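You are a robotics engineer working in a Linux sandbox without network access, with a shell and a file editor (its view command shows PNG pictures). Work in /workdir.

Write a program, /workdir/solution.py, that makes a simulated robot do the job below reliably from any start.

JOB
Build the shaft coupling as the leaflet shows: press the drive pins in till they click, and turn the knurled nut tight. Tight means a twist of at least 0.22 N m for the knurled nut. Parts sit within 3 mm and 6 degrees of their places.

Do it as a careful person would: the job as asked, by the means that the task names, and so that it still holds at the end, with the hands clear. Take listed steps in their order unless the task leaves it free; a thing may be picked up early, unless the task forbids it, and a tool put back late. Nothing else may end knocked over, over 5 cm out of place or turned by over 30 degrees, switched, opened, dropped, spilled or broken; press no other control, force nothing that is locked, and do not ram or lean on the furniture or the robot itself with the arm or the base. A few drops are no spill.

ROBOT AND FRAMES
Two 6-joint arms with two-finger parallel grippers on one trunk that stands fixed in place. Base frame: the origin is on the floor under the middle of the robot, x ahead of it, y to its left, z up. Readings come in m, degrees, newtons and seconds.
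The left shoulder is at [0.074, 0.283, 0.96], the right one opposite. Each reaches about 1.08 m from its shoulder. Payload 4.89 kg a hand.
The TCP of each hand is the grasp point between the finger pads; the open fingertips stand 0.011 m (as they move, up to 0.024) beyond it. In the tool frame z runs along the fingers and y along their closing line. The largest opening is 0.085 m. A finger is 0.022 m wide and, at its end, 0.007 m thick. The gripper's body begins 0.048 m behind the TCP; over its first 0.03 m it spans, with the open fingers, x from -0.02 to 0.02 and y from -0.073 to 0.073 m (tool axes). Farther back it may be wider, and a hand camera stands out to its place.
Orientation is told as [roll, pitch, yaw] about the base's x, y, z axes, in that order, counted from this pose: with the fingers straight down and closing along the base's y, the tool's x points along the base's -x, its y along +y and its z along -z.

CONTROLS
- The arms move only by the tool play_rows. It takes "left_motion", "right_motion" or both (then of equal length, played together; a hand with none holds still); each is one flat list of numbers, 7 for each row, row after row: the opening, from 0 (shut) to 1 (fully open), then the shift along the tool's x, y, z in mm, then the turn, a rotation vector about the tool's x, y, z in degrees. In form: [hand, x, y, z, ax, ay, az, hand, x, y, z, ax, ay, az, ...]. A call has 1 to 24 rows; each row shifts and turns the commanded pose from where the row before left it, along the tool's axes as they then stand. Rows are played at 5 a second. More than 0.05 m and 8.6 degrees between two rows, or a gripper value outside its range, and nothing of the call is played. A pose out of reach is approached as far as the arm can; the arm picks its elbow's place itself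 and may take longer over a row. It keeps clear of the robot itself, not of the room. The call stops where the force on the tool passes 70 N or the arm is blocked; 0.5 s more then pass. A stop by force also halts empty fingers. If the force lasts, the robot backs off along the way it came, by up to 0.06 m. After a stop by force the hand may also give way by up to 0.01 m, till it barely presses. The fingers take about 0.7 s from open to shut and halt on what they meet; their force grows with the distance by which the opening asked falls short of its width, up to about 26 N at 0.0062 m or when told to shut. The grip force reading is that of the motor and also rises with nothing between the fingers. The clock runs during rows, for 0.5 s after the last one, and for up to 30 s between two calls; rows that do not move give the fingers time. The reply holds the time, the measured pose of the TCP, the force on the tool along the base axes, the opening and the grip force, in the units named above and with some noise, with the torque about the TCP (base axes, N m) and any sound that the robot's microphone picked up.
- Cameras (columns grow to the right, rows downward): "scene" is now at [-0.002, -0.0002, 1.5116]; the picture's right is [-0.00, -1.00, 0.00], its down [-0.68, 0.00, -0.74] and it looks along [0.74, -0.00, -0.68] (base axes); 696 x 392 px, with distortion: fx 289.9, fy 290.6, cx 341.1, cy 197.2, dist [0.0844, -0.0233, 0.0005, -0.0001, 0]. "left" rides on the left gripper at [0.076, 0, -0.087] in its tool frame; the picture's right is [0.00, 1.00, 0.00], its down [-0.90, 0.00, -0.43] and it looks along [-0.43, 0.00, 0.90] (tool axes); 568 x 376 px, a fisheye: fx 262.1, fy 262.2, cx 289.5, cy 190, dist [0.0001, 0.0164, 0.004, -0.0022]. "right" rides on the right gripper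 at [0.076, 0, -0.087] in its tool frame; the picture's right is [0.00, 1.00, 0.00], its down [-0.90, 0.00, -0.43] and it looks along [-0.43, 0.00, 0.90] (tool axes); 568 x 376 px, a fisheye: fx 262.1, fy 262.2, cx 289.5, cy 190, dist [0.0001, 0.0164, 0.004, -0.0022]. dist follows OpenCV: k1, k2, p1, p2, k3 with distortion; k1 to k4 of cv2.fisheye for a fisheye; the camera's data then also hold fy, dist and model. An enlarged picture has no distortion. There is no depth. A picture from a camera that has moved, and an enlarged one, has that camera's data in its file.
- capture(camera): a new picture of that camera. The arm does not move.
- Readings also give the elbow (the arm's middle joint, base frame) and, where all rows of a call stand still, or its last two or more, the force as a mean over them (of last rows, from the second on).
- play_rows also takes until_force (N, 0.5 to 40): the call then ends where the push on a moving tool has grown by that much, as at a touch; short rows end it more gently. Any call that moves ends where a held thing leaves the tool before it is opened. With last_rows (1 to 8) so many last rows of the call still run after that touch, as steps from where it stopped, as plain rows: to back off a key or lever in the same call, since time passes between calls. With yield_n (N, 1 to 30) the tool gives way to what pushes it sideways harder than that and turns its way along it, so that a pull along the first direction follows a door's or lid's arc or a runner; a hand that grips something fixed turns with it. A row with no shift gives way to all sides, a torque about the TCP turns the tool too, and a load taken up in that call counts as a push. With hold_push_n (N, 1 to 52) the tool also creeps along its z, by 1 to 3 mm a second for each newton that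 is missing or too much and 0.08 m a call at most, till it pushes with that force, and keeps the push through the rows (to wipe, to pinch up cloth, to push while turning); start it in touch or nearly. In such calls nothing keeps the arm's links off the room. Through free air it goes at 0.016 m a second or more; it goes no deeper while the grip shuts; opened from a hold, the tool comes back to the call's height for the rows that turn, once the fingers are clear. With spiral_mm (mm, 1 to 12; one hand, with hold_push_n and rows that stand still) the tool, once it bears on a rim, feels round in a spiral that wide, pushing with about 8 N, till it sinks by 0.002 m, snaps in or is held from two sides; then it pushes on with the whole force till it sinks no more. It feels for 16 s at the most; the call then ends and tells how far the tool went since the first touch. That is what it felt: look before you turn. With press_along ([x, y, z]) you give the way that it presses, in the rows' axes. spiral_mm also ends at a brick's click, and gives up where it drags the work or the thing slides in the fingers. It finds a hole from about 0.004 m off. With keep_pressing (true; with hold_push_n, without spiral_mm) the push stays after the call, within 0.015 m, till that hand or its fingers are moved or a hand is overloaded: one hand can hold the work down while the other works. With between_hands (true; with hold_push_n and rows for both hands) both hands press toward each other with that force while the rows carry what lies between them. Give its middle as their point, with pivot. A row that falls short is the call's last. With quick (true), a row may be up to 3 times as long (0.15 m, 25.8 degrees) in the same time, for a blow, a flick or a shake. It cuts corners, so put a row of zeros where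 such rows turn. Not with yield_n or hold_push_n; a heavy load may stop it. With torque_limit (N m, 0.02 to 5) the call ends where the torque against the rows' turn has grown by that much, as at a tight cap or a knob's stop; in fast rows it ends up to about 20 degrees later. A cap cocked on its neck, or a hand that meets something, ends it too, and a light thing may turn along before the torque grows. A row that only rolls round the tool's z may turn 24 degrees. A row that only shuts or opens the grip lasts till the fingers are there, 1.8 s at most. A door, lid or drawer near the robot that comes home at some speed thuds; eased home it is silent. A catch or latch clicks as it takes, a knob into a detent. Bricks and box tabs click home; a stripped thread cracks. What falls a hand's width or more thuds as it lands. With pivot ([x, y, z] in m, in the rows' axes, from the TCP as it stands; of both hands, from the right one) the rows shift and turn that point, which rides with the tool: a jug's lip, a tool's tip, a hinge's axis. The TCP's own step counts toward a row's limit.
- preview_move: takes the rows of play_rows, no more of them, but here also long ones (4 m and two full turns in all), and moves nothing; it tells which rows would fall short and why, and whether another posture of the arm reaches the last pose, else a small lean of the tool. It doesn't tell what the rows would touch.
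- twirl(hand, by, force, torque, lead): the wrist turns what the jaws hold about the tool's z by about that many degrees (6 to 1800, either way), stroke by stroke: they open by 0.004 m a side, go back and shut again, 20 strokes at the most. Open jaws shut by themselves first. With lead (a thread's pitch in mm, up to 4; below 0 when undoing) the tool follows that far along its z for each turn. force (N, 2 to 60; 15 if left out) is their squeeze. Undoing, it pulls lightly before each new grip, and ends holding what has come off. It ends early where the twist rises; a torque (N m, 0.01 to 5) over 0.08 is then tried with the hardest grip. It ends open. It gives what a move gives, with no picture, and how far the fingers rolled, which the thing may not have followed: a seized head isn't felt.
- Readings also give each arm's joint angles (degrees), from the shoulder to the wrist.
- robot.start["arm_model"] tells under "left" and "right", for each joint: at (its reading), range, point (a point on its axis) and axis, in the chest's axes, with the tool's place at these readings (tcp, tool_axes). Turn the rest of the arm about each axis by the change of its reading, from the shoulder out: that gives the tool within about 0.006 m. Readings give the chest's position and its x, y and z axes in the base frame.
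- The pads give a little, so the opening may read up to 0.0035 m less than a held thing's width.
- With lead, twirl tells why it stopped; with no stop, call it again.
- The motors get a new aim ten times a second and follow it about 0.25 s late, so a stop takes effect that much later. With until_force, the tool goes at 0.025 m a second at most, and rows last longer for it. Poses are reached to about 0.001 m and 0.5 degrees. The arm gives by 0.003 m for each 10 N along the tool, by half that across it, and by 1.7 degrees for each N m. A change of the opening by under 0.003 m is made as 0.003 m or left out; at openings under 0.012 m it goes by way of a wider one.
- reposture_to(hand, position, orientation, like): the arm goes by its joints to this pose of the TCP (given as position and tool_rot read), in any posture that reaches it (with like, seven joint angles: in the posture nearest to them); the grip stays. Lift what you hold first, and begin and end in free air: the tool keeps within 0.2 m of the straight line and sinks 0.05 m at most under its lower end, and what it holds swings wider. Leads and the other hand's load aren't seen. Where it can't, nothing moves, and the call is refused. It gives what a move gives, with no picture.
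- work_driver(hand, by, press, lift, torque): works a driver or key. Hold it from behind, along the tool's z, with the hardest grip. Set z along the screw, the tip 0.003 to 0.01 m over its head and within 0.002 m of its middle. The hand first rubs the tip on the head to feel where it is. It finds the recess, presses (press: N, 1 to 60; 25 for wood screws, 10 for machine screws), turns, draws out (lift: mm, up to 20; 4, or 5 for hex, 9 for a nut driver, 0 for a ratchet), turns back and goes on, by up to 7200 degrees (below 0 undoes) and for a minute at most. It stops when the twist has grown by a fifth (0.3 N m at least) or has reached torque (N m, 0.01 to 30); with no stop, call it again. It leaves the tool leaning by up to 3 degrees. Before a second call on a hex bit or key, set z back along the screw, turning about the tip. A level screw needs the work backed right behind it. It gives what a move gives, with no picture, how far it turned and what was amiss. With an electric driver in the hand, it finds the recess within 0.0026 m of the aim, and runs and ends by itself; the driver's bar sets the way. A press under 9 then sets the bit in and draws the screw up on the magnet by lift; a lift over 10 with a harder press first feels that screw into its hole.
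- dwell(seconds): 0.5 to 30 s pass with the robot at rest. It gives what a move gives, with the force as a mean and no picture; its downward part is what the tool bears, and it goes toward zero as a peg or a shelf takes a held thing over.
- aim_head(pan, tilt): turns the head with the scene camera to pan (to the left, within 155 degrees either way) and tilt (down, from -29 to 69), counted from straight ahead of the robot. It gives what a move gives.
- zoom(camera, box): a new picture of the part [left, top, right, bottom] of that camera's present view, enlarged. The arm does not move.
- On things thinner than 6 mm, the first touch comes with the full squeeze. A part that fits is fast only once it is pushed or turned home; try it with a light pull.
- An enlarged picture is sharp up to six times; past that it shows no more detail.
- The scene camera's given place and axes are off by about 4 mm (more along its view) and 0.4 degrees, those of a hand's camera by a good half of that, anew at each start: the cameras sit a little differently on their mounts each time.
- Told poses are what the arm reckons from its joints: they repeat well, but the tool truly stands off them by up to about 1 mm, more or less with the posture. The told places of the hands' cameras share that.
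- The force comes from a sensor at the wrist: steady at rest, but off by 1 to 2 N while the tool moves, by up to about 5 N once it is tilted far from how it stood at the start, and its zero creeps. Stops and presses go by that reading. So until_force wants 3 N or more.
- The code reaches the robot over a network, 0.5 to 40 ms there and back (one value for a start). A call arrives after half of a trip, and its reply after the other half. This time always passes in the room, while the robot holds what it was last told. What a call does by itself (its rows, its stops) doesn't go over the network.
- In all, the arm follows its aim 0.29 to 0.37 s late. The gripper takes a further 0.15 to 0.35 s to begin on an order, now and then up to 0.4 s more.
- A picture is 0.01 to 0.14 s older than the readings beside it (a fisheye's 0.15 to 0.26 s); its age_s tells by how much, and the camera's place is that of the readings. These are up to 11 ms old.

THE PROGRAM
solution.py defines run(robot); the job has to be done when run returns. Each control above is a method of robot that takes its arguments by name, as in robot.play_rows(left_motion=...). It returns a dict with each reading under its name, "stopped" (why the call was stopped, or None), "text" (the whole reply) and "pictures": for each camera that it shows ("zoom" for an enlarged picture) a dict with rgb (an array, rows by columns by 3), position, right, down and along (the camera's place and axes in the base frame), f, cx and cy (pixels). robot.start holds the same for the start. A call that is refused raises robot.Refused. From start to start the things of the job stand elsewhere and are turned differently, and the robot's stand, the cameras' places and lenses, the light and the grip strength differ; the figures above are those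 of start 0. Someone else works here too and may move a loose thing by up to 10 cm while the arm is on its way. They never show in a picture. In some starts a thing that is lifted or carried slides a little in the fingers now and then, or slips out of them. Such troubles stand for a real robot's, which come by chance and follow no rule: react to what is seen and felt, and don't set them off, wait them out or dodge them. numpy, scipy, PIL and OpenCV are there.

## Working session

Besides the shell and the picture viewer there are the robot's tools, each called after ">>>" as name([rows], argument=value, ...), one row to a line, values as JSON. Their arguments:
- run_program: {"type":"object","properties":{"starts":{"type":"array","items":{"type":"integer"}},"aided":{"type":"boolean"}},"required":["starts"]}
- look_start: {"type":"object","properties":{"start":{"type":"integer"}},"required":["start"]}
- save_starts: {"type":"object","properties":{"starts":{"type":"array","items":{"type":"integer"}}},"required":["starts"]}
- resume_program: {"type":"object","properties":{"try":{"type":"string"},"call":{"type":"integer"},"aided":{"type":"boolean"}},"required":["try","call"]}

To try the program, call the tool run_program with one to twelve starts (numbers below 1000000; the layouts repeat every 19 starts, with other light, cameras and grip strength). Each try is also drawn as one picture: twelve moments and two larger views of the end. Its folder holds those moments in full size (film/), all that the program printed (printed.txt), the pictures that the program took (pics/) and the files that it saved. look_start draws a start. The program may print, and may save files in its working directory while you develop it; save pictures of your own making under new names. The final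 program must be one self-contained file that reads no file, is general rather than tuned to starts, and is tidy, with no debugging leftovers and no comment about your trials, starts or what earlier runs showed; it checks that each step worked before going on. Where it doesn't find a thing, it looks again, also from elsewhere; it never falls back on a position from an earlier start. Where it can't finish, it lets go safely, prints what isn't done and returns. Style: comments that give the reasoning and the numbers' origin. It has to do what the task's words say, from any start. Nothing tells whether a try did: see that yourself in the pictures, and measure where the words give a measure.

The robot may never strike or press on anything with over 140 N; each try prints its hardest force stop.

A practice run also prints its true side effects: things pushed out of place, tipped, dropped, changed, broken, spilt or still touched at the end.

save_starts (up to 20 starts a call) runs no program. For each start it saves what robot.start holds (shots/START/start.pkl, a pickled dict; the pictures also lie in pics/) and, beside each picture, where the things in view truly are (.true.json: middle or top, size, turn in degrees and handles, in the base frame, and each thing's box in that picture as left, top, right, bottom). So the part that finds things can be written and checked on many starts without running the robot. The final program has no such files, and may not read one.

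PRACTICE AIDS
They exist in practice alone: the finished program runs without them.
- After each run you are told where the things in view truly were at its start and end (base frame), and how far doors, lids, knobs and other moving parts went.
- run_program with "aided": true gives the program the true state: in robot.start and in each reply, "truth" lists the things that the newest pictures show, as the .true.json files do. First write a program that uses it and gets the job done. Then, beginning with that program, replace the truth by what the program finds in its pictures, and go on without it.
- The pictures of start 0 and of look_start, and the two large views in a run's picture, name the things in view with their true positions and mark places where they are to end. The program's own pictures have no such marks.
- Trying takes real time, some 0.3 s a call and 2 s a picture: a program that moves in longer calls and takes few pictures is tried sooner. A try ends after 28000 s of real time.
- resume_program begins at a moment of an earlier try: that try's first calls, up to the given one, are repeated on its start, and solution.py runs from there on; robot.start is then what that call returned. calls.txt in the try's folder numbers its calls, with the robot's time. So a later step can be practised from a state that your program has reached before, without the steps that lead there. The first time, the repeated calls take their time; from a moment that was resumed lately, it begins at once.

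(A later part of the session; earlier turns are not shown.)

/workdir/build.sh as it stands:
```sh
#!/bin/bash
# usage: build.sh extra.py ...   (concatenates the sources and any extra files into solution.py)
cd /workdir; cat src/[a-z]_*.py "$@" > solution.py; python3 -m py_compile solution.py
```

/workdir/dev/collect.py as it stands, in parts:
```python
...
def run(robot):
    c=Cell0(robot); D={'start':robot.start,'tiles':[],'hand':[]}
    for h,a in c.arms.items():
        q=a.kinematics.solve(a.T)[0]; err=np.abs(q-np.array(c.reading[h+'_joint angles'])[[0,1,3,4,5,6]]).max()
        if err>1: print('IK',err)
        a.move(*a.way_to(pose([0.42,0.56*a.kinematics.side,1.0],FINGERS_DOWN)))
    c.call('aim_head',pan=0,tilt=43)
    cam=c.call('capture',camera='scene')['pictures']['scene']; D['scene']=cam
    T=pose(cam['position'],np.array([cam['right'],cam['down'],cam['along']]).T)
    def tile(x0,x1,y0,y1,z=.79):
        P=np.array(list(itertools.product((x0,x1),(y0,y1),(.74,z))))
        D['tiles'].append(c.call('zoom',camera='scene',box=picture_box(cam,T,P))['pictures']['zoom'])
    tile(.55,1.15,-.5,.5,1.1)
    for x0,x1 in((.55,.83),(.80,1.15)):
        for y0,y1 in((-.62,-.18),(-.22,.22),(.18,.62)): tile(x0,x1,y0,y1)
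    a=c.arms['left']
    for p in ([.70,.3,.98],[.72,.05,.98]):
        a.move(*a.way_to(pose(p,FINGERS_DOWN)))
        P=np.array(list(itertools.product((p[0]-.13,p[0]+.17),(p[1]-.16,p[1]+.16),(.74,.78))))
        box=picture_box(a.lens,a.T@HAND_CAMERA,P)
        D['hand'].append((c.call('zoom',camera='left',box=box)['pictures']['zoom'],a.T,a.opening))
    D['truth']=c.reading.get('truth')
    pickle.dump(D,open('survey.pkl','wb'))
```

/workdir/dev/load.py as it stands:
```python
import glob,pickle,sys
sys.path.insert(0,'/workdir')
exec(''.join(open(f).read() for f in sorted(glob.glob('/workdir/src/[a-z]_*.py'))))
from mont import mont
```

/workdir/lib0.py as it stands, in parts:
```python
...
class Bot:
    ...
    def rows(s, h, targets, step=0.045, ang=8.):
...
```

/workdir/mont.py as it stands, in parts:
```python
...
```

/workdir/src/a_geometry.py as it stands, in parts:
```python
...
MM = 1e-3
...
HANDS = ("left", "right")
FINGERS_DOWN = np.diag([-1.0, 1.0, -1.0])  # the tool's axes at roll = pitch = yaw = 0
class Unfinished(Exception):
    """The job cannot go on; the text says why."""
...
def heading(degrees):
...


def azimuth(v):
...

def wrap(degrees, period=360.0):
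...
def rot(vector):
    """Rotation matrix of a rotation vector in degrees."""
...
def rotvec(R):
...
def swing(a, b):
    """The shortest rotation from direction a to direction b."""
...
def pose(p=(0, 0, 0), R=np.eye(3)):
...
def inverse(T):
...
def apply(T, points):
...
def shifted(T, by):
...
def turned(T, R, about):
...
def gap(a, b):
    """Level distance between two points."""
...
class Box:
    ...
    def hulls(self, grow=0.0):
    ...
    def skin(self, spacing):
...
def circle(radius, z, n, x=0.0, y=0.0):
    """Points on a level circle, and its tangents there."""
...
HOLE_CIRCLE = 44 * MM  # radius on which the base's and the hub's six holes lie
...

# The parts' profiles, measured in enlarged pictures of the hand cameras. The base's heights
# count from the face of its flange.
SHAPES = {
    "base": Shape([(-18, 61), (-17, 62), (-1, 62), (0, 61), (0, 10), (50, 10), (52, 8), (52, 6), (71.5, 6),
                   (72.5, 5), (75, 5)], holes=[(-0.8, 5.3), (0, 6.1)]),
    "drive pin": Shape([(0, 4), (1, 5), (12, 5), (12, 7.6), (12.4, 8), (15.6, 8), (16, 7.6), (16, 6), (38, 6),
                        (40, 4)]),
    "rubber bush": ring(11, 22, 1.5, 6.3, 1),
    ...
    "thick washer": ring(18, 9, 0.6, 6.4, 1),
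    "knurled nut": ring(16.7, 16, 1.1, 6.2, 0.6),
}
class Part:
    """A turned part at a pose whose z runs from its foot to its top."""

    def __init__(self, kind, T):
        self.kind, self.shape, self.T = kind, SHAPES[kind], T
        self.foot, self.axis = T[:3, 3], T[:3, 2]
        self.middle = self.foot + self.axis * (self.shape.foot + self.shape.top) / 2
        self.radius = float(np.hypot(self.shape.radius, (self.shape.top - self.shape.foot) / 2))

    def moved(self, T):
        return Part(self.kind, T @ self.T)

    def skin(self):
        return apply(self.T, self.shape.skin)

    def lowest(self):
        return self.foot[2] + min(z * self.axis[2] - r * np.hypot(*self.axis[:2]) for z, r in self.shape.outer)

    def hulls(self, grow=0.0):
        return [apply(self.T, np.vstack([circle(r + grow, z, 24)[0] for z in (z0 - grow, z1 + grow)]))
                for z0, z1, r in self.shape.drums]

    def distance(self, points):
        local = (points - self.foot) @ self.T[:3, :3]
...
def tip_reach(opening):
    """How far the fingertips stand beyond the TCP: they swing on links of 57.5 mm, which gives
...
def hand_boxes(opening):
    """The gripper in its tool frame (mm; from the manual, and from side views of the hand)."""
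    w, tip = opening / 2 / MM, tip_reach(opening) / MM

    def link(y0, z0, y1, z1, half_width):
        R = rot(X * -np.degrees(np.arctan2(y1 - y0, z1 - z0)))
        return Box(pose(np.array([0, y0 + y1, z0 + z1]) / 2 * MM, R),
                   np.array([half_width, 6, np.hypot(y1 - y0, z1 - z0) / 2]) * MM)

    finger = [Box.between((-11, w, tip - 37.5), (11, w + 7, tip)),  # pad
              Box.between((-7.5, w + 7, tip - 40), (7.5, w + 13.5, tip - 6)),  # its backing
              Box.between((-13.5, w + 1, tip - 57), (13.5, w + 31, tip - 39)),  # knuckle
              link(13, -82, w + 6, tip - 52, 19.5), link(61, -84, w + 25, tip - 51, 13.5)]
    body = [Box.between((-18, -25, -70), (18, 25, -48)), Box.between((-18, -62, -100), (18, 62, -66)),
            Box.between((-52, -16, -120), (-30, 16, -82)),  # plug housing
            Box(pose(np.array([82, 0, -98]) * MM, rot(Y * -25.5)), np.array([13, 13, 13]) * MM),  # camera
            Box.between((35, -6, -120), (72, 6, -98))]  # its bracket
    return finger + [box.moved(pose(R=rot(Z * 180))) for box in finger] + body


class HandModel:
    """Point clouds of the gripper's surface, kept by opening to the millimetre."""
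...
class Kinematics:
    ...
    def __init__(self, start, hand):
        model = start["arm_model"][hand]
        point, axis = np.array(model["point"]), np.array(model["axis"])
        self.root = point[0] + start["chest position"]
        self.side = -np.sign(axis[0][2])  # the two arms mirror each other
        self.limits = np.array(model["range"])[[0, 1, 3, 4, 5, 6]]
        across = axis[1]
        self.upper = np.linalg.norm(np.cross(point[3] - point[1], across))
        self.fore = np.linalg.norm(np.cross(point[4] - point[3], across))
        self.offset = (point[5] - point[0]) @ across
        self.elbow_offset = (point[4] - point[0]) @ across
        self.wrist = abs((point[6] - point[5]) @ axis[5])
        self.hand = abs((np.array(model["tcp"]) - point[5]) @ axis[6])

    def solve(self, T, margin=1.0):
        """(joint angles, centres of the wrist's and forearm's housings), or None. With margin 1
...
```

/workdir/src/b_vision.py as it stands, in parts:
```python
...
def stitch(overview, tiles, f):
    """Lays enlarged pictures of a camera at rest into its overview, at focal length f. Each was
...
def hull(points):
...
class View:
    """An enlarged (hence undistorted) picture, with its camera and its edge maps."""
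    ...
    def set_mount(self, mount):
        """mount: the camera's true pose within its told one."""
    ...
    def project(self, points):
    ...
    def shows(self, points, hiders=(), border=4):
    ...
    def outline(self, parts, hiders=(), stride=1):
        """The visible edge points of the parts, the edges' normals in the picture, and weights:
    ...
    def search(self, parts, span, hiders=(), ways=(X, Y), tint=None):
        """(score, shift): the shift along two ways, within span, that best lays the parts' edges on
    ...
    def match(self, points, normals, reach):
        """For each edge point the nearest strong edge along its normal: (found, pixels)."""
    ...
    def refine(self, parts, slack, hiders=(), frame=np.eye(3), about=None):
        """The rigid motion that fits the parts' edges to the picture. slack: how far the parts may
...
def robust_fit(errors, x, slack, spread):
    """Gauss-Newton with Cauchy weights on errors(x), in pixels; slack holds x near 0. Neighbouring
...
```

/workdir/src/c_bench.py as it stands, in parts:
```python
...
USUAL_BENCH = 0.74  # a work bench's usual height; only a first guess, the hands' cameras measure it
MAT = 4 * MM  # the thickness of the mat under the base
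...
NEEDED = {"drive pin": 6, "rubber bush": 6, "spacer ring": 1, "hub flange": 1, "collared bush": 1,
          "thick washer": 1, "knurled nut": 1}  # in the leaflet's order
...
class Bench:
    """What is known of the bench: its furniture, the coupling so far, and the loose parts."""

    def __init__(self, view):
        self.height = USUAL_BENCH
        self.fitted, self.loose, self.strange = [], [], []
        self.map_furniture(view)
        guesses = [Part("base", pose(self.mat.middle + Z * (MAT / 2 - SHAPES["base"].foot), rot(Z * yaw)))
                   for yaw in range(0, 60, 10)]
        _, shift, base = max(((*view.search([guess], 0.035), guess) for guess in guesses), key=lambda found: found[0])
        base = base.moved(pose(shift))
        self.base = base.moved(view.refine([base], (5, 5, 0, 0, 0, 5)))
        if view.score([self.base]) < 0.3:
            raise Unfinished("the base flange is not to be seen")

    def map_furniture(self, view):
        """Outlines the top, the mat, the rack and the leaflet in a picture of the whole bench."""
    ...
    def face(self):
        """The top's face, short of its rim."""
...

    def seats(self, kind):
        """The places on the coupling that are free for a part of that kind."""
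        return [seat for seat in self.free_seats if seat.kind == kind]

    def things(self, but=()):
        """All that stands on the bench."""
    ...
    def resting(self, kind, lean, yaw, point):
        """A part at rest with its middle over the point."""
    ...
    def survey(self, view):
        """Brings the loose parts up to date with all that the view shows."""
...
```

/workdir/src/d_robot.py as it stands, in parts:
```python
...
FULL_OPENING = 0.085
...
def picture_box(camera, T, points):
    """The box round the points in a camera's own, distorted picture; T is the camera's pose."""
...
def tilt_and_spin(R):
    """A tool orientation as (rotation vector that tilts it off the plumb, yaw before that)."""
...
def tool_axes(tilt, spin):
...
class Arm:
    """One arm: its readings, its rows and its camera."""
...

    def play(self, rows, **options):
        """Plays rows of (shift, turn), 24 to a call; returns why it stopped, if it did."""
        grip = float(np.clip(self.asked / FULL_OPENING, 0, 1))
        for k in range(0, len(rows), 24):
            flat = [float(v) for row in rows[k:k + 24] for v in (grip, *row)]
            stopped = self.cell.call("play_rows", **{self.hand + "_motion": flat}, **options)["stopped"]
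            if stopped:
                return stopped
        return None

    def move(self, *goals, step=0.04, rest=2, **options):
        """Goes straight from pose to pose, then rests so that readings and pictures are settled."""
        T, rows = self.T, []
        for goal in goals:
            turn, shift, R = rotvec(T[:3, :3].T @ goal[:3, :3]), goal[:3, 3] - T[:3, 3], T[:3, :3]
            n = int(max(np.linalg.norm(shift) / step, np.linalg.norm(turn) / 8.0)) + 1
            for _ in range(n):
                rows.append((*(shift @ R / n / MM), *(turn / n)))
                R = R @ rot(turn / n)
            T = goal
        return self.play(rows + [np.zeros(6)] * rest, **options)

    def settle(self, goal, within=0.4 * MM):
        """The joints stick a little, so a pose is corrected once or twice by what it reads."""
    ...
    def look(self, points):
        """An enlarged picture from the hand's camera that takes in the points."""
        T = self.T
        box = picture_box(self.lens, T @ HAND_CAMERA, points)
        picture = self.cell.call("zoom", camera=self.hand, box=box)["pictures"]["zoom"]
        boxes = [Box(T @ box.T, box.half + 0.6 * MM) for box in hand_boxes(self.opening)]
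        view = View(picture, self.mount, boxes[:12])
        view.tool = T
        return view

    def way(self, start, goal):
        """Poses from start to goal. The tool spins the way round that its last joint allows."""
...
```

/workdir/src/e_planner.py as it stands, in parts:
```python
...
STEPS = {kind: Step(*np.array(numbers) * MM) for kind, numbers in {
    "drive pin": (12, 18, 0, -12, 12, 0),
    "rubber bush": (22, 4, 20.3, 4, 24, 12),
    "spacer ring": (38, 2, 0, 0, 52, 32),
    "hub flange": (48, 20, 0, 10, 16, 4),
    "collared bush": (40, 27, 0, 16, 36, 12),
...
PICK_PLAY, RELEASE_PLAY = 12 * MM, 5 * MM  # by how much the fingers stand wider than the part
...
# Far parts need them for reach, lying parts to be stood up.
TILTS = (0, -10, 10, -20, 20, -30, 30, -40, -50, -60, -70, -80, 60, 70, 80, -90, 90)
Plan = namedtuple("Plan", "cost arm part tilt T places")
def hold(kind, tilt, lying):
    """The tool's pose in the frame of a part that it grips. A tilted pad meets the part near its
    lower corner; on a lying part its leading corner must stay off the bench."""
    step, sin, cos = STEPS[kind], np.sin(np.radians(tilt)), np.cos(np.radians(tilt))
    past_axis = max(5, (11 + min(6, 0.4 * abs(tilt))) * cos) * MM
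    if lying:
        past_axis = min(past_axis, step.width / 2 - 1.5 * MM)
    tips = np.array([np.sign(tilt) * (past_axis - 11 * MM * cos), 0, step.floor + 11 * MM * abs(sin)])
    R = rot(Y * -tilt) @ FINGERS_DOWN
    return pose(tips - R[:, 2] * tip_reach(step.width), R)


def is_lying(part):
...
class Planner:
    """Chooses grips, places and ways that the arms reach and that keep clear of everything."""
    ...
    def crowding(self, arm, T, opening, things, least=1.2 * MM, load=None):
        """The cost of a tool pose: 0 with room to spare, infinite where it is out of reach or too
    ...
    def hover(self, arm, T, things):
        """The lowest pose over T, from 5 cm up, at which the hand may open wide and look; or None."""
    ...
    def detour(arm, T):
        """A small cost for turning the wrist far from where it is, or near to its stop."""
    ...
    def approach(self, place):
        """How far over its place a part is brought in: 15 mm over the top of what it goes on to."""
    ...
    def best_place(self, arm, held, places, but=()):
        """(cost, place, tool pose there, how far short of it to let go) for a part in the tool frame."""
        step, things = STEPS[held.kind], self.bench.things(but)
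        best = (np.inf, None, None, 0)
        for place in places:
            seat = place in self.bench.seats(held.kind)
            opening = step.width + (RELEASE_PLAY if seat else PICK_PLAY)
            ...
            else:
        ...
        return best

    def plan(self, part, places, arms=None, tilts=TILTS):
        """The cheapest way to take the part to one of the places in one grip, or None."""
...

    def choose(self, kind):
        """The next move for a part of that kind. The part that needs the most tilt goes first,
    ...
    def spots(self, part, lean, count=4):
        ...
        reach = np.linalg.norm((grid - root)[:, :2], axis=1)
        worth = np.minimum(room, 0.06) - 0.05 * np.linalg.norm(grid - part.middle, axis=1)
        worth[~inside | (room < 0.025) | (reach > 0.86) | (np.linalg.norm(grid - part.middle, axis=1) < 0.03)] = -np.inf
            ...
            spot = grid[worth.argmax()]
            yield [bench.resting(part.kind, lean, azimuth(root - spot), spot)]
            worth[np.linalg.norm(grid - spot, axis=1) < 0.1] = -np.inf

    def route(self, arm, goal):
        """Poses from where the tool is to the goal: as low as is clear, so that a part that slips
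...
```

```bash
cd /workdir && python3 - <<'E'
p='/workdir/src/a_geometry.py'; s=open(p).read()
old=s[s.index("    def __init__(self, kind, T):"):s.index("    def skin(self):")]
new='''    def __init__(self, kind, T):
        self.kind, self.shape, self.T = kind, SHAPES[kind], T
        self.radius = float(np.hypot(self.shape.radius, (self.shape.top - self.shape.foot) / 2))

    @property
    def foot(self):
        return self.T[:3, 3]

    @property
    def axis(self):
        return self.T[:3, 2]

    @property
    def middle(self):
        return self.foot + self.axis * (self.shape.foot + self.shape.top) / 2

    def moved(self, T):
        return Part(self.kind, T @ self.T)

'''
s=s.replace(old,new); open(p,'w').write(s)
p='/workdir/src/c_bench.py'; s=open(p).read()
s=s.replace("self.fitted, self.loose, self.strange = [], [], []","self.fitted, self.free_seats, self.loose, self.strange = [], [], [], []")
s=s.replace('''    def seats(self, kind):''','''    def move_coupling(self, T):
        for part in self.coupling() + self.free_seats:
            part.T = T @ part.T

    def seats(self, kind):''')
open(p,'w').write(s)
p='/workdir/src/d_robot.py'; s=open(p).read()
old=s[s.index("    def play(self"):s.index("    def move(self")]
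new='''    def play(self, rows, **options):
        """Plays rows of (shift, turn), 24 to a call; returns why it stopped, if it did."""
        grip = float(np.clip(self.asked / FULL_OPENING, 0, 1))
        for k in range(0, len(rows), 24):
            flat = [float(v) for row in rows[k:k + 24] for v in (grip, *row)]
            stopped = self.cell.call("play_rows", **{self.hand + "_motion": flat}, **options)["stopped"]
            if stopped:
                return stopped
        return None

'''
s=s.replace(old,new)
s=s.replace('''            n = int(max(np.linalg.norm(shift) / step, np.linalg.norm(turn) / 8.0)) + 1''','''            n = int(max(np.linalg.norm(shift) / step, np.linalg.norm(turn) / 8.0)) + 1''')
s=s.replace('''        view = View(picture, self.mount, boxes[:12])
        view.tool = T
''','''        view = View(picture, self.mount, boxes[:12])
        view.tool = T  # DEV
''')
open(p,'w').write(s)
E
cat > src/f_job.py <<'E'


# ---------------------------------------------------------------- the job


class Lost(Exception):
    """The part has left the fingers."""


def around(point, half, below=0.0, above=0.0):
    """The corners of a level square about a point, at two heights."""
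    return point + np.array(list(itertools.product((-half, half), (-half, half), (-below, above))))


class Job:
    def __init__(self, robot):
        self.robot, self.reading, self.heard = robot, dict(robot.start), ""
        self.arms = [Arm(self, hand) for hand in HANDS]
        self.bench = self.planner = None
        self.scene_shift = np.zeros(3)

    def call(self, control, **arguments):
        reply = getattr(self.robot, control)(**arguments)
        self.reading.update(reply)
        self.heard += "".join(line for line in reply["text"].splitlines() if line.startswith("heard"))
        dev_call(self, control, arguments, reply)  # DEV
        return reply

    def run(self):
        self.set_up()
        for kind in NEEDED:
            while self.bench.seats(kind):
                self.fit_one(kind)
        self.park()

    # ------------------------------------------------------------ getting about

    def park(self, but=None):
        """Takes the arms beside the trunk, off the bench and out of the head camera's view."""
        for arm in self.arms:
            if arm is not but and not arm.parked:
                goal = pose([0.42, 0.56 * arm.kinematics.side, 1.0], FINGERS_DOWN)
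                if self.planner:
                    self.travel(arm, goal)
                else:
                    arm.move(*arm.way(arm.T, goal))
                arm.parked = True

    def travel(self, arm, goal):
        if arm.parked:
            self.park(but=arm)
            arm.parked = False
        poses = self.planner.route(arm, goal)
        if poses is None:
            raise Unfinished("there is no clear way for the arm")
        stopped = arm.move(*poses)
        self.check_hold(arm, stopped)
        if stopped:
            raise Unfinished(f"the arm was stopped on its way: {stopped}")

    @staticmethod
    def check_hold(arm, stopped=None):
        """The pads give, so the opening reads up to 3.5 mm under a held part's width."""
        if arm.held and (arm.opening < STEPS[arm.held.kind].width - 4.5 * MM or "left" in (stopped or "")):
            raise Lost

    # ------------------------------------------------------------ looking

    def scene(self):
        """The bench from the head: an overview and six enlarged tiles, at about 1 mm a pixel."""
        self.park()
        camera = self.call("capture", camera="scene")["pictures"]["scene"]
        T = pose(camera["position"], np.array([camera["right"], camera["down"], camera["along"]]).T)

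        def tile(xs, ys, height):
            corners = np.array(list(itertools.product(xs, ys, (USUAL_BENCH, USUAL_BENCH + height))))
            return self.call("zoom", camera="scene", box=picture_box(camera, T, corners))["pictures"]["zoom"]

        overview = tile((0.5, 1.15), (-0.55, 0.55), 0.36)
        tiles = [tile(xs, (y - 0.22, y + 0.22), 0.05) for xs in ((0.8, 1.15), (0.55, 0.83)) for y in (-0.42, 0.42, 0)]
        view = View(stitch(overview, tiles, 1300))
        view.set_mount(pose(self.scene_shift @ view.told[:3, :3]))
        return view

    def set_up(self):
        self.call("aim_head", pan=0, tilt=43)
        view = self.scene()
        bench = self.bench = Bench(view)
        self.planner = Planner(bench, self.arms)
        seen_from_head = bench.base.foot.copy()
        for arm in self.arms:
            self.calibrate(arm)
        # The hands have measured the base and felt its height; that sets the head camera right.
        self.scene_shift = bench.base.foot - seen_from_head
        view.set_mount(pose(self.scene_shift @ view.told[:3, :3]))
        bench.height = bench.base.foot[2] + SHAPES["base"].foot - MAT
        bench.map_furniture(view)
        bench.survey(view)
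        dev_view(self, view, "scene")  # DEV
        for kind, count in NEEDED.items():
            spots = [HOLE_CIRCLE * heading(60 * k) for k in range(6)] if count == 6 else [np.zeros(3)]
            bench.free_seats += [Part(kind, bench.base.T @ pose(spot + STEPS[kind].seat * Z)) for spot in spots]

    def calibrate(self, arm):
        """Finds how the hand's camera really sits, from pictures of the base with the wrist turned
        three ways, and from feeling the height of the base's face."""
        bench, planner, sightings = self.bench, self.planner, []
        toward = azimuth(arm.kinematics.root - bench.base.foot)
        for spin in (-100, 0, 100):
            for tilt in (0, 10, 20, 30):
                R = tool_axes(tilt * heading(toward + 90), spin + toward - 180)
                T = pose(bench.base.foot + 0.02 * Z - 0.125 * R[:, 2], R)
                if planner.crowding(arm, T, FULL_OPENING, bench.things(), 0.02) < np.inf:
                    self.travel(arm, T)
                    view = arm.look(around(bench.base.foot, 0.085, 0.02, 0.03))
                    if self.measure_coupling(view, 0.025, loosely=True):
                        points, normals, _ = view.outline([bench.base])
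                        found, pixels = view.match(points, normals, 2)
                        sightings.append((view, apply(inverse(bench.base.T), points[found]), pixels[found], normals[found]))
                    break
        if len(sightings) < 2:
            raise Unfinished(f"the {arm.hand} hand's camera does not find the base flange")
        start = pose([*bench.base.foot[:2], self.feel_face(arm)], bench.base.T[:3, :3])

        def unpack(x):
            return pose(x[:3] * MM, rot(x[3:6])), start @ pose(x[6:9] * MM, rot(x[9] * Z))

        def errors(x):
            mount, base = unpack(x)
            result = []
            for (view, points, pixels, normals), arm_error in zip(sightings, x[10:].reshape(-1, 3)):
                view.set_mount(mount)
                result.append(((view.project(apply(base, points) + arm_error * MM) - pixels) * normals).sum(1))
            return np.concatenate(result)

        # Slacks from the manual: the mount is off by 2.5 mm and 0.25 degrees, the arm by under 1 mm.
        slack = np.array([2.5] * 3 + [0.25] * 3 + [10, 10, 0.15, 2] + [0.3] * 3 * len(sightings))
        x = np.zeros(len(slack))
        for spread in (30, 1):
            x = robust_fit(errors, x, slack, spread)
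        arm.mount, base = unpack(x)
        bench.move_coupling(base @ inverse(bench.base.T))
        dbg("calibrated", arm.hand, x.round(2), bench.base.foot.round(4), "rms", np.median(np.abs(errors(x))))  # DEV

    def feel_face(self, arm):
        """Touches the base's face between two holes with the shut fingers; returns its height."""
        bench, options = self.bench, []
        for k, tilt, side in itertools.product(range(6), (0, 10, 20), (0, 180)):
            R = bench.base.T[:3, :3] @ rot(Z * (30 + 60 * k)) @ rot(Y * tilt) @ rot(Z * side) @ FINGERS_DOWN
            T = pose(apply(bench.base.T, 46 * MM * heading(30 + 60 * k)) + 0.012 * Z - tip_reach(0) * R[:, 2], R)
            cost = self.planner.crowding(arm, T, 0, bench.things(), 4 * MM)
            if cost < np.inf and arm.kinematics.solve(shifted(T, 0.08 * Z)):
                options.append((cost + tilt + self.planner.detour(arm, T), T))
        if not options:
            return bench.base.foot[2]
        T = min(options, key=lambda option: option[0])[1]
        arm.grip(0.0)
        self.travel(arm, shifted(T, 0.08 * Z))
        arm.move(T, step=0.02, rest=0)
        touched = arm.move(shifted(T, -0.02 * Z), step=1 * MM, until_force=3)
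        height = apply(arm.T, HandModel.points(0)[0])[:, 2].min()
        dbg("touch", touched, height, arm.force, arm.opening)  # DEV
        arm.move(shifted(T, 0.08 * Z), step=0.02, rest=0)
        arm.grip(FULL_OPENING)
        if not touched:
            raise Unfinished("the base flange is not where the cameras see it")
        return height

    def measure_coupling(self, view, span=4 * MM, hiders=(), loosely=False):
        """Sets the coupling where this view shows it: the arm's own error changes with its posture."""
        parts = self.bench.coupling()
        shift = pose(view.search(parts, span, hiders)[1])
        for slack in [(5, 5, 5, 0, 0, 2)] * 2 * loosely + [(1.5, 1.5, 0.7, 0, 0, 0.3)]:
            shift = view.refine([part.moved(shift) for part in parts], slack, hiders) @ shift
        score = view.score([part.moved(shift) for part in parts], hiders)
        dbg("coupling", "%.2f" % score, ((apply(shift, parts[0].foot) - parts[0].foot) / MM).round(2), rotvec(shift[:3, :3]).round(2))  # DEV
        if score > 0.3:
            self.bench.move_coupling(shift)
        return score > 0.3

    def measure_held(self, arm, view):
        """Sets the held part where this view shows it: it may have slid or swung between the pads."""
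        T = arm.T
        part, closing = arm.held.moved(T), T[:3, 1]
        best, found = 0, None
        for swung in (0, -8, 8, -16, 16):
            guess = part.moved(turned(np.eye(4), rot(closing * swung), T[:3, 3] + 0.018 * T[:3, 2]))
            frame = np.array([np.cross(closing, guess.axis), closing, guess.axis]).T
            guess = guess.moved(pose(view.search([guess], 7 * MM, ways=(frame[:, 0], frame[:, 2]))[1]))
            for _ in range(2):
                guess = guess.moved(view.refine([guess], (2, 0.4, 2, 0.5, 3, 2 * len(part.shape.holes)), frame=frame))
            score = view.score([guess]) - 0.002 * abs(swung)
            if score > best:
                best, found = score, guess
            if best > 0.55:
                break
        if best < 0.25:
            dbg("held not seen", best)  # DEV
            raise Lost
        dbg("held", "%.2f" % best, ((found.middle - part.middle) @ T[:3, :3] / MM).round(2), (rotvec(found.T[:3, :3] @ part.T[:3, :3].T) @ T[:3, :3]).round(1))  # DEV
        arm.held = found.moved(inverse(T))

    def sight(self, arm, part):
        """The part as a close look shows it, or None if it is not there any more."""
        bench = self.bench
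        view = arm.look(around(part.middle, 0.035 + part.shape.radius * 0.75, 0.01, 0.01))
        bench.survey(view)
        near = [other for other in bench.loose if other.kind == part.kind and gap(other.middle, part.middle) < 0.03]
        dev_view(self, view, "sight")  # DEV
        if not near:
            return None
        found = min(near, key=lambda other: gap(other.middle, part.middle))
        turn = 3 * (is_lying(found) or len(found.shape.holes) > 0)
        found.T = view.refine([found], (1, 1, 0.5, 0, 0, turn), bench.things(but=[found, bench.mat])) @ found.T
        dbg("sight", found.kind, "%.2f" % view.score([found]), found.middle.round(4), ((found.middle - part.middle) / MM).round(1), found.axis.round(2), dev_truth(self, found))  # DEV
        return found

    def look_around(self, arm=None, point=None):
        """Looks for parts that are not where they were: with a hand's camera round the point, or
        with the head's."""
        view = arm.look(around(point, 0.16)) if arm else self.scene()
        self.bench.survey(view)
        dev_view(self, view, "around")  # DEV

    def missing(self, kind):
        return len(self.bench.seats(kind)) > sum(part.kind == kind for part in self.bench.loose)

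    # ------------------------------------------------------------ one part

    def fit_one(self, kind):
        """Gets one more part of that kind on to its seat."""
        for attempt in range(10):
            if self.missing(kind):
                self.look_around()
            plan = self.planner.choose(kind)
            if plan is None:
                raise Unfinished(f"no {kind} is to be seen where a hand can take it")
            dbg("== plan", kind, plan.arm.hand, "tilt", plan.tilt, "cost %.1f" % plan.cost, plan.part.middle.round(3), "to", len(plan.places), plan.places[0].foot.round(3))  # DEV
            try:
                if self.pick(plan) and self.put(plan.arm, plan.places):
                    return
            except Lost:
                dbg("LOST")  # DEV
                plan.arm.held = None
                plan.arm.grip(FULL_OPENING)
        raise Unfinished(f"a {kind} would not go in")

    def pick(self, plan):
        """Looks at the part from just above, grips it and lifts it; False if that came to nothing."""
        arm, step, bench, planner = plan.arm, STEPS[plan.part.kind], self.bench, self.planner
        self.travel(arm, planner.hover(arm, plan.T, bench.things(but=[plan.part])))
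        arm.grip(FULL_OPENING)
        part = self.sight(arm, plan.part)
        if part is None:
            self.look_around(arm, plan.part.middle)
            return False
        plan = planner.plan(part, plan.places, [arm], [plan.tilt])
        if plan is None:
            return False
        above = planner.hover(arm, plan.T, bench.things(but=[part]))
        arm.asked = step.width + PICK_PLAY
        self.travel(arm, above)
        if arm.move(shifted(plan.T, 3 * MM * Z), step=5 * MM, until_force=8):
            arm.move(above)
            return False
        arm.settle(shifted(plan.T, 3 * MM * Z))
        arm.move(plan.T, step=1.5 * MM)
        arm.settle(plan.T)
        held = part.moved(inverse(arm.T))
        arm.grip(step.squeeze, rest=2)
        dbg("gripped", arm.opening, self.reading[arm.hand + "_gripper_force"], ((arm.T[:3, 3] - plan.T[:3, 3]) / MM).round(1), arm.force)  # DEV
        if not -4.5 * MM < arm.opening - step.width < 2 * MM:
            arm.grip(step.width + PICK_PLAY)
            arm.move(above, step=0.01)
            return False
        bench.loose.remove(part)
        arm.held = held.moved(pose([0, -held.middle[1], 0]))  # the fingers centre it
        self.check_hold(arm, arm.move(above, step=0.01, rest=0))
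        return True

    def put(self, arm, places):
        """Takes the held part to one of the places; True if it is then seated on the coupling."""
        kind, planner = arm.held.kind, self.planner
        _, place, T, short = planner.best_place(arm, arm.held, places)
        if place is None:
            raise Unfinished(f"the {kind} cannot be put down as it is held")
        over = shifted(T, planner.approach(place) * Z)
        seat = place in self.bench.seats(kind)
        # The hub would hide the base from the camera, so it stops short to look.
        aside = shifted(over, -0.06 * heading(azimuth(over[:3, 0]))) if seat and len(arm.held.shape.holes) else over
        self.travel(arm, aside)
        if not seat:
            return self.set_down(arm, place, T)
        for attempt in range(3):
            view = arm.look(np.vstack([arm.held.moved(arm.T).skin(), around(self.bench.base.foot, 0.05, 0, 0.02), around(place.foot, 0.02)]))
            self.measure_held(arm, view)
            self.measure_coupling(view, hiders=[arm.held.moved(arm.T)])
            dev_view(self, view, "over", arm)  # DEV
            T = self.aligned(arm.held, T, place)
            if self.insert(arm, T, short):
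                break
            arm.move(shifted(T, planner.approach(place) * Z), step=0.01)
        else:
            raise Unfinished(f"the {kind} does not find its way in")
        self.let_go(arm, shifted(T, (planner.approach(place) + 0.015) * Z))
        return self.inspect(arm, place)

    @staticmethod
    def aligned(held, T, place):
        """The tool pose next to T that has the held part just at its place."""
        part = held.moved(T)
        R = swing(part.axis, place.axis)
        if len(part.shape.holes):
            R = rot(Z * wrap(azimuth(place.T[:3, 0]) - azimuth(R @ part.T[:3, 0]), 60)) @ R
        return shifted(turned(T, R, part.foot), place.foot - part.foot)

    def insert(self, arm, T, short):
        """Lowers the held part on to its seat, where the tool is at T; False if it bears on a rim."""
        kind = arm.held.kind
        step = STEPS[kind]
        if gap(arm.T[:3, 3], T[:3, 3]) > 3 * MM:
            self.check_hold(arm, arm.move(pose([*T[:2, 3], arm.T[2, 3]], T[:3, :3]), step=0.02, rest=0))
        mouth = shifted(T, (step.entry + 3 * MM) * Z)
        self.check_hold(arm, arm.move(mouth, step=5 * MM, until_force=8))
        arm.settle(mouth, 0.3 * MM)
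        self.heard = ""
        stopped = arm.move(shifted(T, (short or -1 * MM) * Z), step=2 * MM, until_force=5)
        left = arm.T[2, 3] - T[2, 3]
        dbg("lowered", stopped, "left %.1f" % (left / MM), "short", short, "miss", ((arm.T[:2, 3] - T[:2, 3]) / MM).round(1), arm.force, self.heard)  # DEV
        self.check_hold(arm, stopped)
        if left > step.entry - 1.6 * MM:
            return False
        if kind == "drive pin":
            self.click_in(arm)
        if kind == "knurled nut":
            self.tighten(arm)
        return True

    def click_in(self, arm):
        down = [float(v) for v in -Z @ arm.T[:3, :3]]
        for push in (22, 28, 36):
            if "snap" not in self.heard:
                z0 = arm.T[2, 3]  # DEV
                arm.play([np.zeros(6)] * 8, hold_push_n=push, press_along=down)
                dbg("pressed", push, "%.1f" % ((arm.T[2, 3] - z0) / MM), arm.force, self.heard)  # DEV

    def tighten(self, arm):
        for _ in range(4):
            reply = self.call("twirl", hand=arm.hand, by=1800, force=20, torque=0.35, lead=1.75)
            dbg(reply["text"])  # DEV
            if reply["stopped"]:
                break

    def let_go(self, arm, up):
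        width, arm.held = STEPS[arm.held.kind].width, None
        arm.grip(width + RELEASE_PLAY, rest=1)
        arm.move(pose([*arm.T[:2, 3], up[2, 3]], arm.T[:3, :3]), step=0.01, rest=0)

    def set_down(self, arm, place, T):
        view = arm.look(arm.held.moved(arm.T).hulls(0.015)[0])
        self.measure_held(arm, view)
        dev_view(self, view, "over", arm)  # DEV
        T = self.aligned(arm.held, T, place)
        self.check_hold(arm, arm.move(shifted(T, 3 * MM * Z), step=5 * MM, until_force=8))
        arm.move(shifted(T, -2 * MM * Z), step=0.5 * MM, until_force=3)
        self.let_go(arm, shifted(T, 0.05 * Z))
        self.bench.loose.append(place)
        return False

    def inspect(self, arm, seat):
        """Whether a look shows the part on its seat."""
        bench = self.bench
        arm.grip(FULL_OPENING)
        view = arm.look(np.vstack([seat.skin(), around(bench.base.foot, 0.05, 0, 0.02), around(seat.foot, 0.02)]))
        self.measure_coupling(view, hiders=[seat])
        step, coupling = STEPS[seat.kind], bench.coupling()
        part = seat.moved(pose(Z * step.entry / 2))
        part = part.moved(pose(view.search([part], step.entry / 2 + 2 * MM, coupling, ways=(Z, 0.02 * X))[1]))
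        part = part.moved(view.refine([part], (0.3, 0.3, 2, 0, 0, len(part.shape.holes)), coupling))
        score, off = view.score([part], coupling), part.foot - seat.foot
        dbg("inspect", "%.2f" % score, (off / MM).round(2))  # DEV
        bench.fitted.append(part)
        dev_view(self, view, "inspect")  # DEV
        if score < 0.25 or abs(off[2]) > 1.8 * MM:
            raise Unfinished(f"the {seat.kind} is not seated")
        bench.free_seats.remove(seat)
        return True


def run(robot):
    job = Job(robot)
    try:
        job.run()
    except Unfinished as why:
        print("Not done:", why)
E
cat > dev/debug.py <<'E'


import os, time, pickle
np.set_printoptions(suppress=True, linewidth=200)
_dev = {'n': 0, 'calls': 0, 'clock': 0}
def dbg(*a): print('[%d %.0fs]' % (_dev['calls'], _dev['clock']), *a, flush=True)
def dev_call(job, control, args, reply):
    _dev['calls'] += 1; _dev['clock'] = reply.get('clock', _dev['clock'])
    h = [l for l in reply['text'].splitlines() if l.startswith('heard')]
    if h or (reply.get('stopped') and 'until_force' not in args) or 'short' in reply['text']:
        dbg('   *', control, reply.get('stopped'), h, [l for l in reply['text'].splitlines() if 'short' in l])
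    if control == 'zoom': _dev['pic'] = reply['pictures']['zoom']
def dev_truth(job, part):
    ts = [t for t in job.reading.get('truth') or [] if t['name'] == part.kind]
    if not ts: return ''
    t = min(ts, key=lambda t: gap(t['centre'], part.middle)); return 'err', ((part.middle - t['centre']) / MM).round(1)
def dev_view(job, v, name, arm=None):
    b = job.bench; im = np.uint8(np.clip(v.rgb[..., ::-1], 0, 255)).copy()
    held = [arm.held.moved(arm.T)] if arm and arm.held else []
    for p in b.coupling() + b.loose + held:
        if not v.shows(p.skin()).any(): continue
        pts = v.outline([p], [t for t in b.things(but=[p, b.mat]) + held if t is not p and gap(t.middle, p.middle) < .15])[0]
        for u in v.project(pts): cv2.circle(im, tuple(int(k) for k in u.round()), 0, (255, 0, 255) if p in held else (0, 255, 255), -1)
    for t in [b.mat, b.rack, b.leaflet] + b.strange:
        cv2.polylines(im, [np.int32(hull(np.clip(v.project(t.hulls()[0]), -1e4, 1e4)))], True, (0, 0, 255) if t in b.strange else (255, 255, 0))
    cv2.putText(im, '%d %s' % (_dev['calls'], name), (5, 18), 0, .6, (255, 255, 255), 2)
    cv2.imwrite('v%04d_%s.jpg' % (_dev['calls'], name), im)
    if name in ('scene', 'around'): dbg(name, {k: sum(p.kind == k for p in b.loose) for k in NEEDED}, 'strange', [s.middle.round(2) for s in b.strange])
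    state = dict(base=b.base.T, fitted=[(p.kind, p.T) for p in b.fitted], loose=[(p.kind, p.T) for p in b.loose], seats=[(p.kind, p.T) for p in b.free_seats], height=b.height,
                 boxes={k: (getattr(b, k).T, getattr(b, k).half) for k in ('mat', 'rack', 'leaflet', 'top')}, mounts=[a.mount for a in job.arms], shift=job.scene_shift,
                 reading={k: x for k, x in job.reading.items() if k not in ('pictures', 'truth')}, held=[(p.kind, p.T) for p in held], T=v.T, told=v.told, f=v.f, centre=v.centre,
                 hiders=[(h.T, h.half) for h in v.hiders], png=cv2.imencode('.png', np.uint8(np.clip(v.rgb, 0, 255)))[1], parked=[a.parked for a in job.arms])
    pickle.dump(state, open('s%04d_%s.pkl' % (_dev['calls'], name), 'wb'))
E
cat > dev/t_plan.py <<'E'
exec(open('dev/load.py').read()); exec(open('dev/debug.py').read())
import json
class R: pass
def setup(n):
    D=pickle.load(open(f'runs/009_start{n}/survey.pkl','rb'))
    r=R(); r.start=D['start']; job=Job(r); v=View(stitch(D['tiles'][0],D['tiles'][1:],1300)); b=job.bench=Bench(v); b.survey(v)
    job.planner=Planner(b,job.arms)
    for a in job.arms: a.parked=True
    for kind, count in NEEDED.items():
        spots = [HOLE_CIRCLE * heading(60 * k) for k in range(6)] if count == 6 else [np.zeros(3)]
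        b.free_seats += [Part(kind, b.base.T @ pose(spot + STEPS[kind].seat * Z)) for spot in spots]
    return job
def simulate(job):
    b,P=job.bench,job.planner; out=[]; worst=0
    def setT(arm,T):
        job.reading[arm.hand+'_position']=T[:3,3]; job.reading[arm.hand+'_tool_rot']=Rotation.from_matrix(T[:3,:3]@FINGERS_DOWN.T).as_euler('xyz',degrees=True)
        job.reading[arm.hand+'_joint angles']=arm.kinematics.solve(T)[0]
    def go(arm,T):
        if P.route(arm,T) is None: out.append('NOROUTE')
        setT(arm,T)
    parks=[pose([0.42, 0.56 * a.kinematics.side, 1.0], FINGERS_DOWN) for a in job.arms]
    for a,T in zip(job.arms,parks): setT(a,T)
    for kind in NEEDED:
        k=0
        while b.seats(kind):
            t0=time.time(); p=P.choose(kind); worst=max(worst,time.time()-t0); k+=1
            if p is None or k>12: out.append('FAIL '+kind); return out,worst
            arm=p.arm
            for a,T in zip(job.arms,parks):
                if a is not arm and not a.parked: go(a,T); a.parked=True
            arm.parked=False; job.reading[arm.hand+'_gripper_width']=.085
            go(arm,P.hover(arm,p.T,b.things(but=[p.part]))); b.loose.remove(p.part); arm.held=p.part.moved(inverse(p.T)); job.reading[arm.hand+'_gripper_width']=STEPS[kind].width
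            c,place,T,short=P.best_place(arm,arm.held,p.places)
            go(arm,shifted(T,P.approach(place)*Z)); arm.held=None; setT(arm,shifted(T,max(P.approach(place)+.015,.05)*Z))
            seat=place in b.free_seats
            if seat: b.free_seats.remove(place); b.fitted.append(place)
            else: b.loose.append(place)
            out.append('%s%s%d%s%s(%.1f)'%(kind.split()[-1][:3] if kind!='collared bush' else 'col',arm.hand[0].upper(),p.tilt,'' if seat else '>SPOT','+%d'%(short*1e3) if short else '',p.cost))
    return out,worst
if __name__=='__main__':
  for n in [int(a) for a in sys.argv[1:]] or (1,3,5,6,10,12,13,15,17,18):
    out,w=simulate(setup(n)); print(n,'%.0fs'%w,' '.join(out),flush=True)
E
time python3 dev/t_plan.py 3 6
```

```text
3 0s pinL-60(7.5) pinL20(2.0) pinL10(1.2) pinL0(0.3) pinL0(0.4) FAIL drive pinTraceback (most recent call last):
  File "/workdir/dev/t_plan.py", line 42, in <module>
    out,w=simulate(setup(n)); print(n,'%.0fs'%w,' '.join(out),flush=True)
          ~~~~~~~~^^^^^^^^^^
  File "/workdir/dev/t_plan.py", line 34, in simulate
    go(arm,shifted(T,P.approach(place)*Z)); arm.held=None; setT(arm,shifted(T,max(P.approach(place)+.015,.05)*Z))
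                                                           ~~~~^^^^^^^^^^^^^^^^^^^^^^^^^^^^^^^^^^^^^^^^^^^^^^^^^^
  File "/workdir/dev/t_plan.py", line 17, in setT
    job.reading[arm.hand+'_joint angles']=arm.kinematics.solve(T)[0]
                                          ~~~~~~~~~~~~~~~~~~~~~~~^^^
TypeError: 'NoneType' object is not subscriptable

real	0m12.391s
user	0m13.067s
sys	0m0.472s
```

```bash
cd /workdir && python3 - <<'E'
p='/workdir/src/e_planner.py'; s=open(p).read()
s=s.replace("-70, -80, 60, 70, 80, -90, 90)","-70, -80, 60, 70, 80, -95, 95, -110, 110, -125, 125)")
s=s.replace("step, sin, cos = STEPS[kind], np.sin(np.radians(tilt)), np.cos(np.radians(tilt))","step, sin, cos = STEPS[kind], abs(np.sin(np.radians(tilt))), abs(np.cos(np.radians(tilt)))").replace("11 * MM * abs(sin)","11 * MM * sin")
old=s[s.index("        best = (np.inf, None, None, 0)"):s.index("    def plan(self")]
new='''        options = []
        for place in places:
            seat = place in self.bench.seats(held.kind)
            if is_lying(place):  # the closing line is to be level
                spins = [side - azimuth(held.T[1, :3]) for side in (-90, 90)]
            else:
                spins = range(0, 360, 60 if seat and len(held.shape.holes) else 15)
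            for spin in spins:
                T = place.T @ pose(R=rot(Z * spin)) @ inverse(held.T)
                if arm.kinematics.solve(shifted(T, self.approach(place) * Z)) and arm.kinematics.solve(T):
                    shorts = np.arange(0, step.short * seat + MM, 4 * MM)
                    cost, short = min((self.crowding(arm, shifted(T, short * Z), step.width + RELEASE_PLAY, things)
                                       + short / 0.02, short) for short in shorts)
                    options += [(cost + self.detour(arm, T), place, T, short)] * int(cost < np.inf)
        for cost, place, T, short in sorted(options, key=lambda option: option[0]):
            over = shifted(T, self.approach(place) * Z)
            if self.crowding(arm, over, step.width, things, 6 * MM, held) < np.inf:
                if self.hover(arm, T, things + [place]) is not None:
                    return cost, place, T, short
        return np.inf, None, None, 0

'''
s=s.replace(old,new)
s=s.replace('''            yield [bench.resting(part.kind, lean, azimuth(root - spot), spot)]''','''            yield [bench.resting(part.kind, lean, azimuth(root - spot) + yaw, spot) for yaw in (0, -60, 60)[:3 if lean else 1]]''')
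s=s.replace("- 0.05 * np.linalg.norm(grid - part.middle, axis=1)","- 0.05 * np.linalg.norm(grid - part.middle, axis=1) - 0.1 * np.maximum(reach - 0.75, 0)")
open(p,'w').write(s)
p='/workdir/src/f_job.py'; s=open(p).read()
s=s.replace("self.let_go(arm, shifted(T, (planner.approach(place) + 0.015) * Z))","self.let_go(arm, T, place)").replace("self.let_go(arm, shifted(T, 0.05 * Z))","self.let_go(arm, T, place)")
s=s.replace('''    def let_go(self, arm, up):
        width, arm.held = STEPS[arm.held.kind].width, None
        arm.grip(width + RELEASE_PLAY, rest=1)
        arm.move(pose([*arm.T[:2, 3], up[2, 3]], arm.T[:3, :3]), step=0.01, rest=0)
''','''    def let_go(self, arm, T, place):
        """Opens a little, and rises straight up to where the hand can open wide."""
        arm.held = None
        arm.grip(STEPS[place.kind].width + RELEASE_PLAY, rest=1)
        up = self.planner.hover(arm, T, self.bench.things() + [place])
        arm.move(pose([*arm.T[:2, 3], T[2, 3] + 0.075 if up is None else up[2, 3]], arm.T[:3, :3]), step=0.01, rest=0)
''')
open(p,'w').write(s)
p='/workdir/dev/t_plan.py'; s=open(p).read()
s=s.replace("setT(arm,shifted(T,max(P.approach(place)+.015,.05)*Z))","setT(arm,P.hover(arm,T,b.things()+[place])); job.reading[arm.hand+'_gripper_width']=.085")
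open(p,'w').write(s)
E
(python3 dev/t_plan.py 1 3 5 6 10 > tmp/p1.txt 2>&1 & python3 dev/t_plan.py 12 13 15 17 18 > tmp/p2.txt 2>&1; wait); cat tmp/p1.txt tmp/p2.txt
```

```text
1 2s pinR10(1.7) pinL0(0.9) pinL0(0.4) pinL0(0.3) pinL0(0.6) pinL0(0.3) busL10(1.5) busL0(0.7) busL0(0.9) busL0(0.7) busL0(1.1) busL0(1.0) rinR0+32(2.8) flaR0+4(0.7) colR0+12(0.6) wasR0+8(1.0) nutR0(0.8)
3 2s pinL-60(7.5) pinL20(2.0) pinL10(1.2) pinL0(0.3) pinL0(0.4) pinR110>SPOT(11.4) pinR-50(5.9) busR10(1.6) busR0(0.7) busL0(1.3) busL0(0.7) busL0(1.1) busR0(2.8) rinR0+32(2.3) flaR0+4(0.6) colR0+12(0.6) wasR0+8(1.0) nutR0(0.8)
5 3s pinL10(1.7) pinL0(0.3) pinL0(0.4) pinL0(0.3) pinL0(0.4) pinL0(0.3) busR10(2.1) busL0(1.4) busL0(0.9) busL0(0.7) busL0(1.1) busL0(1.0) rinR0+32(2.8) flaR0+4(0.5) colR0+12(0.6) wasR0+8(1.0) nutR0(0.8)
6 1s pinR30(3.4) pinL20(2.6) pinL0(0.3) pinL0(0.3) pinL10(1.5) pinL10(1.5) busL30(3.3) busL0(0.9) busL0(0.8) busL-10+4(1.7) busL10+4(1.8) busL10+4(1.9) rinR10+32(3.6) flaR10+4(1.2) colL0+12(1.2) wasR10+4(2.4) nutR10>SPOT(1.6) nutL0(1.4)
10 2s pinL-50(6.2) pinL20(2.2) pinR10(1.7) pinL0(1.0) NOROUTE pinL0(0.3) pinL0(0.5) busL10(1.6) busL0(0.7) busL0(1.0) busL0(0.7) busL0(1.1) busL0(1.1) rinR0+32(2.8) flaR0+4(0.6) colR0+12(0.6) wasR0+8(1.0) nutR0(0.8)
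12 2s pinL-50(6.1) pinL20(2.0) pinL10(1.2) pinL0(0.4) pinL0(0.4) pinL0(0.3) busL10(1.5) busL10(1.6) busL0(0.9) busL0(0.7) busL0(1.1) busL0(1.0) rinL0+32(2.3) flaR10+4(1.8) colR10+12(1.5) wasR10+4(1.8) nutR30>SPOT(3.3) nutL0(1.4)
13 3s pinL0(0.9) pinL0(0.3) pinL0(0.4) NOROUTE pinL0(0.3) pinL0(0.4) pinL0(0.3) busL20(2.4) busR10(2.2) busL0(1.3) busL0(1.0) busL0(1.1) busL0(1.1) rinL0+32(2.3) flaR0+4(1.1) colR0+12(0.6) wasR0+8(1.0) nutR0(0.8)
15 1s pinR30(4.9) pinL0(0.9) pinL0(0.4) pinL0(0.4) pinL0(0.3) pinL10(1.5) busL-40(4.8) busL30(3.5) busL10(1.6) busL0(0.9) busL0(0.9) busR0(1.8) rinR0+32(2.3) flaR0+4(0.5) colR10+12(1.5) wasR0+8(1.0) nutR0(0.8)
17 2s pinL-40(4.9) pinL0(0.3) pinL0(0.4) pinL10(1.4) pinR0(1.0) pinR0(0.4) busL30(3.8) busL30(3.3) busL0(0.7) busR0(1.4) busR0(1.0) busR0(1.1) rinR0+32(2.3) flaR0+4(0.6) colR0+12(0.6) wasR0+8(1.0) nutR0(0.8)
18 1s pinL-60(7.1) pinR20(2.6) pinL10(1.7) pinL-10(1.6) pinR10(1.7) pinR0(0.5) busL20(2.9) busL0(0.8) busL0(0.9) busL10(2.1) busR0(1.4) busR0(1.1) rinR0+32(2.2) flaR0+4(0.6) colR0+12(0.6) wasR0+8(1.0) nutR20>SPOT(2.5) nutR0(0.8)
```

```bash
cd /workdir && sed -i 's|+ short / 0.02, short)|+ short / 0.008, short)|' src/e_planner.py && sed -i 's|np.array(\[13, 13, 13\]) \* MM),  # camera|np.array([17, 17, 17]) * MM),  # camera|' src/a_geometry.py && cat > tmp/t.py <<'E'
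__name__='x'
exec(open('dev/t_plan.py').read())
job=setup(13); P=job.planner; r0=P.route
def route(arm,goal):
    r=r0(arm,goal)
    if r is None:
        print(arm.hand,arm.T[:3,3],tilt_and_spin(arm.T[:3,:3]),arm.joints,goal[:3,3],tilt_and_spin(goal[:3,:3]),arm.kinematics.solve(goal)[0],arm.held)
        for T in arm.way(shifted(arm.T,.1*Z),shifted(goal,.1*Z)): s=arm.kinematics.solve(T); print(s[0].round() if s else None, P.crowding(arm,T,arm.opening,P.bench.things(),.02,arm.held))
    return r
P.route=route; print(simulate(job))
E
python3 tmp/t.py; ./build.sh dev/debug.py
```

```text
left [0.70135711 0.15652427 0.83249922] (array([0., 0., 0.]), np.float64(-14.999999999999998)) [ 11.17739568  37.39907462  87.33471814 124.73379276  90.          -3.82260432] [ 0.81499905 -0.07273291  0.81949922] (array([0., 0., 0.]), np.float64(-30.23960229836959)) [24.57258619 70.81051106 24.80905429 95.61956535 90.         -5.66701611] <x.Part object at 0x7f44dc342820>
[ 13.  33.  78. 111.  90.  -4.] 0.0
[ 14.  36.  74. 110.  90.  -4.] 0.0
[ 16.  38.  70. 108.  90.  -4.] 0.0
[ 17.  41.  66. 107.  90.  -4.] 0.0
[ 18.  44.  61. 105.  90.  -4.] 0.0
[ 19.  47.  56. 102.  90.  -4.] 0.0
[ 20.  50.  50. 100.  90.  -4.] 0.0
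[22. 54. 43. 97. 90. -5.] 0.0
[23. 58. 35. 93. 90. -5.] 0.0
[24. 63. 25. 88. 90. -5.] 0.0
None inf
(['pinL0(0.9)', 'pinL0(0.3)', 'pinL0(0.4)', 'NOROUTE', 'pinL0(0.3)', 'pinL0(0.4)', 'pinL0(0.3)', 'busL20(2.4)', 'busR10(2.2)', 'busL0(1.3)', 'busL0(1.0)', 'busL0(1.1)', 'busL0(1.1)', 'rinL0+28(4.7)', 'flaR0+4(1.4)', 'colR0+8(1.3)', 'wasR0+4(1.3)', 'nutR0(0.8)'], 4.065557956695557)
```

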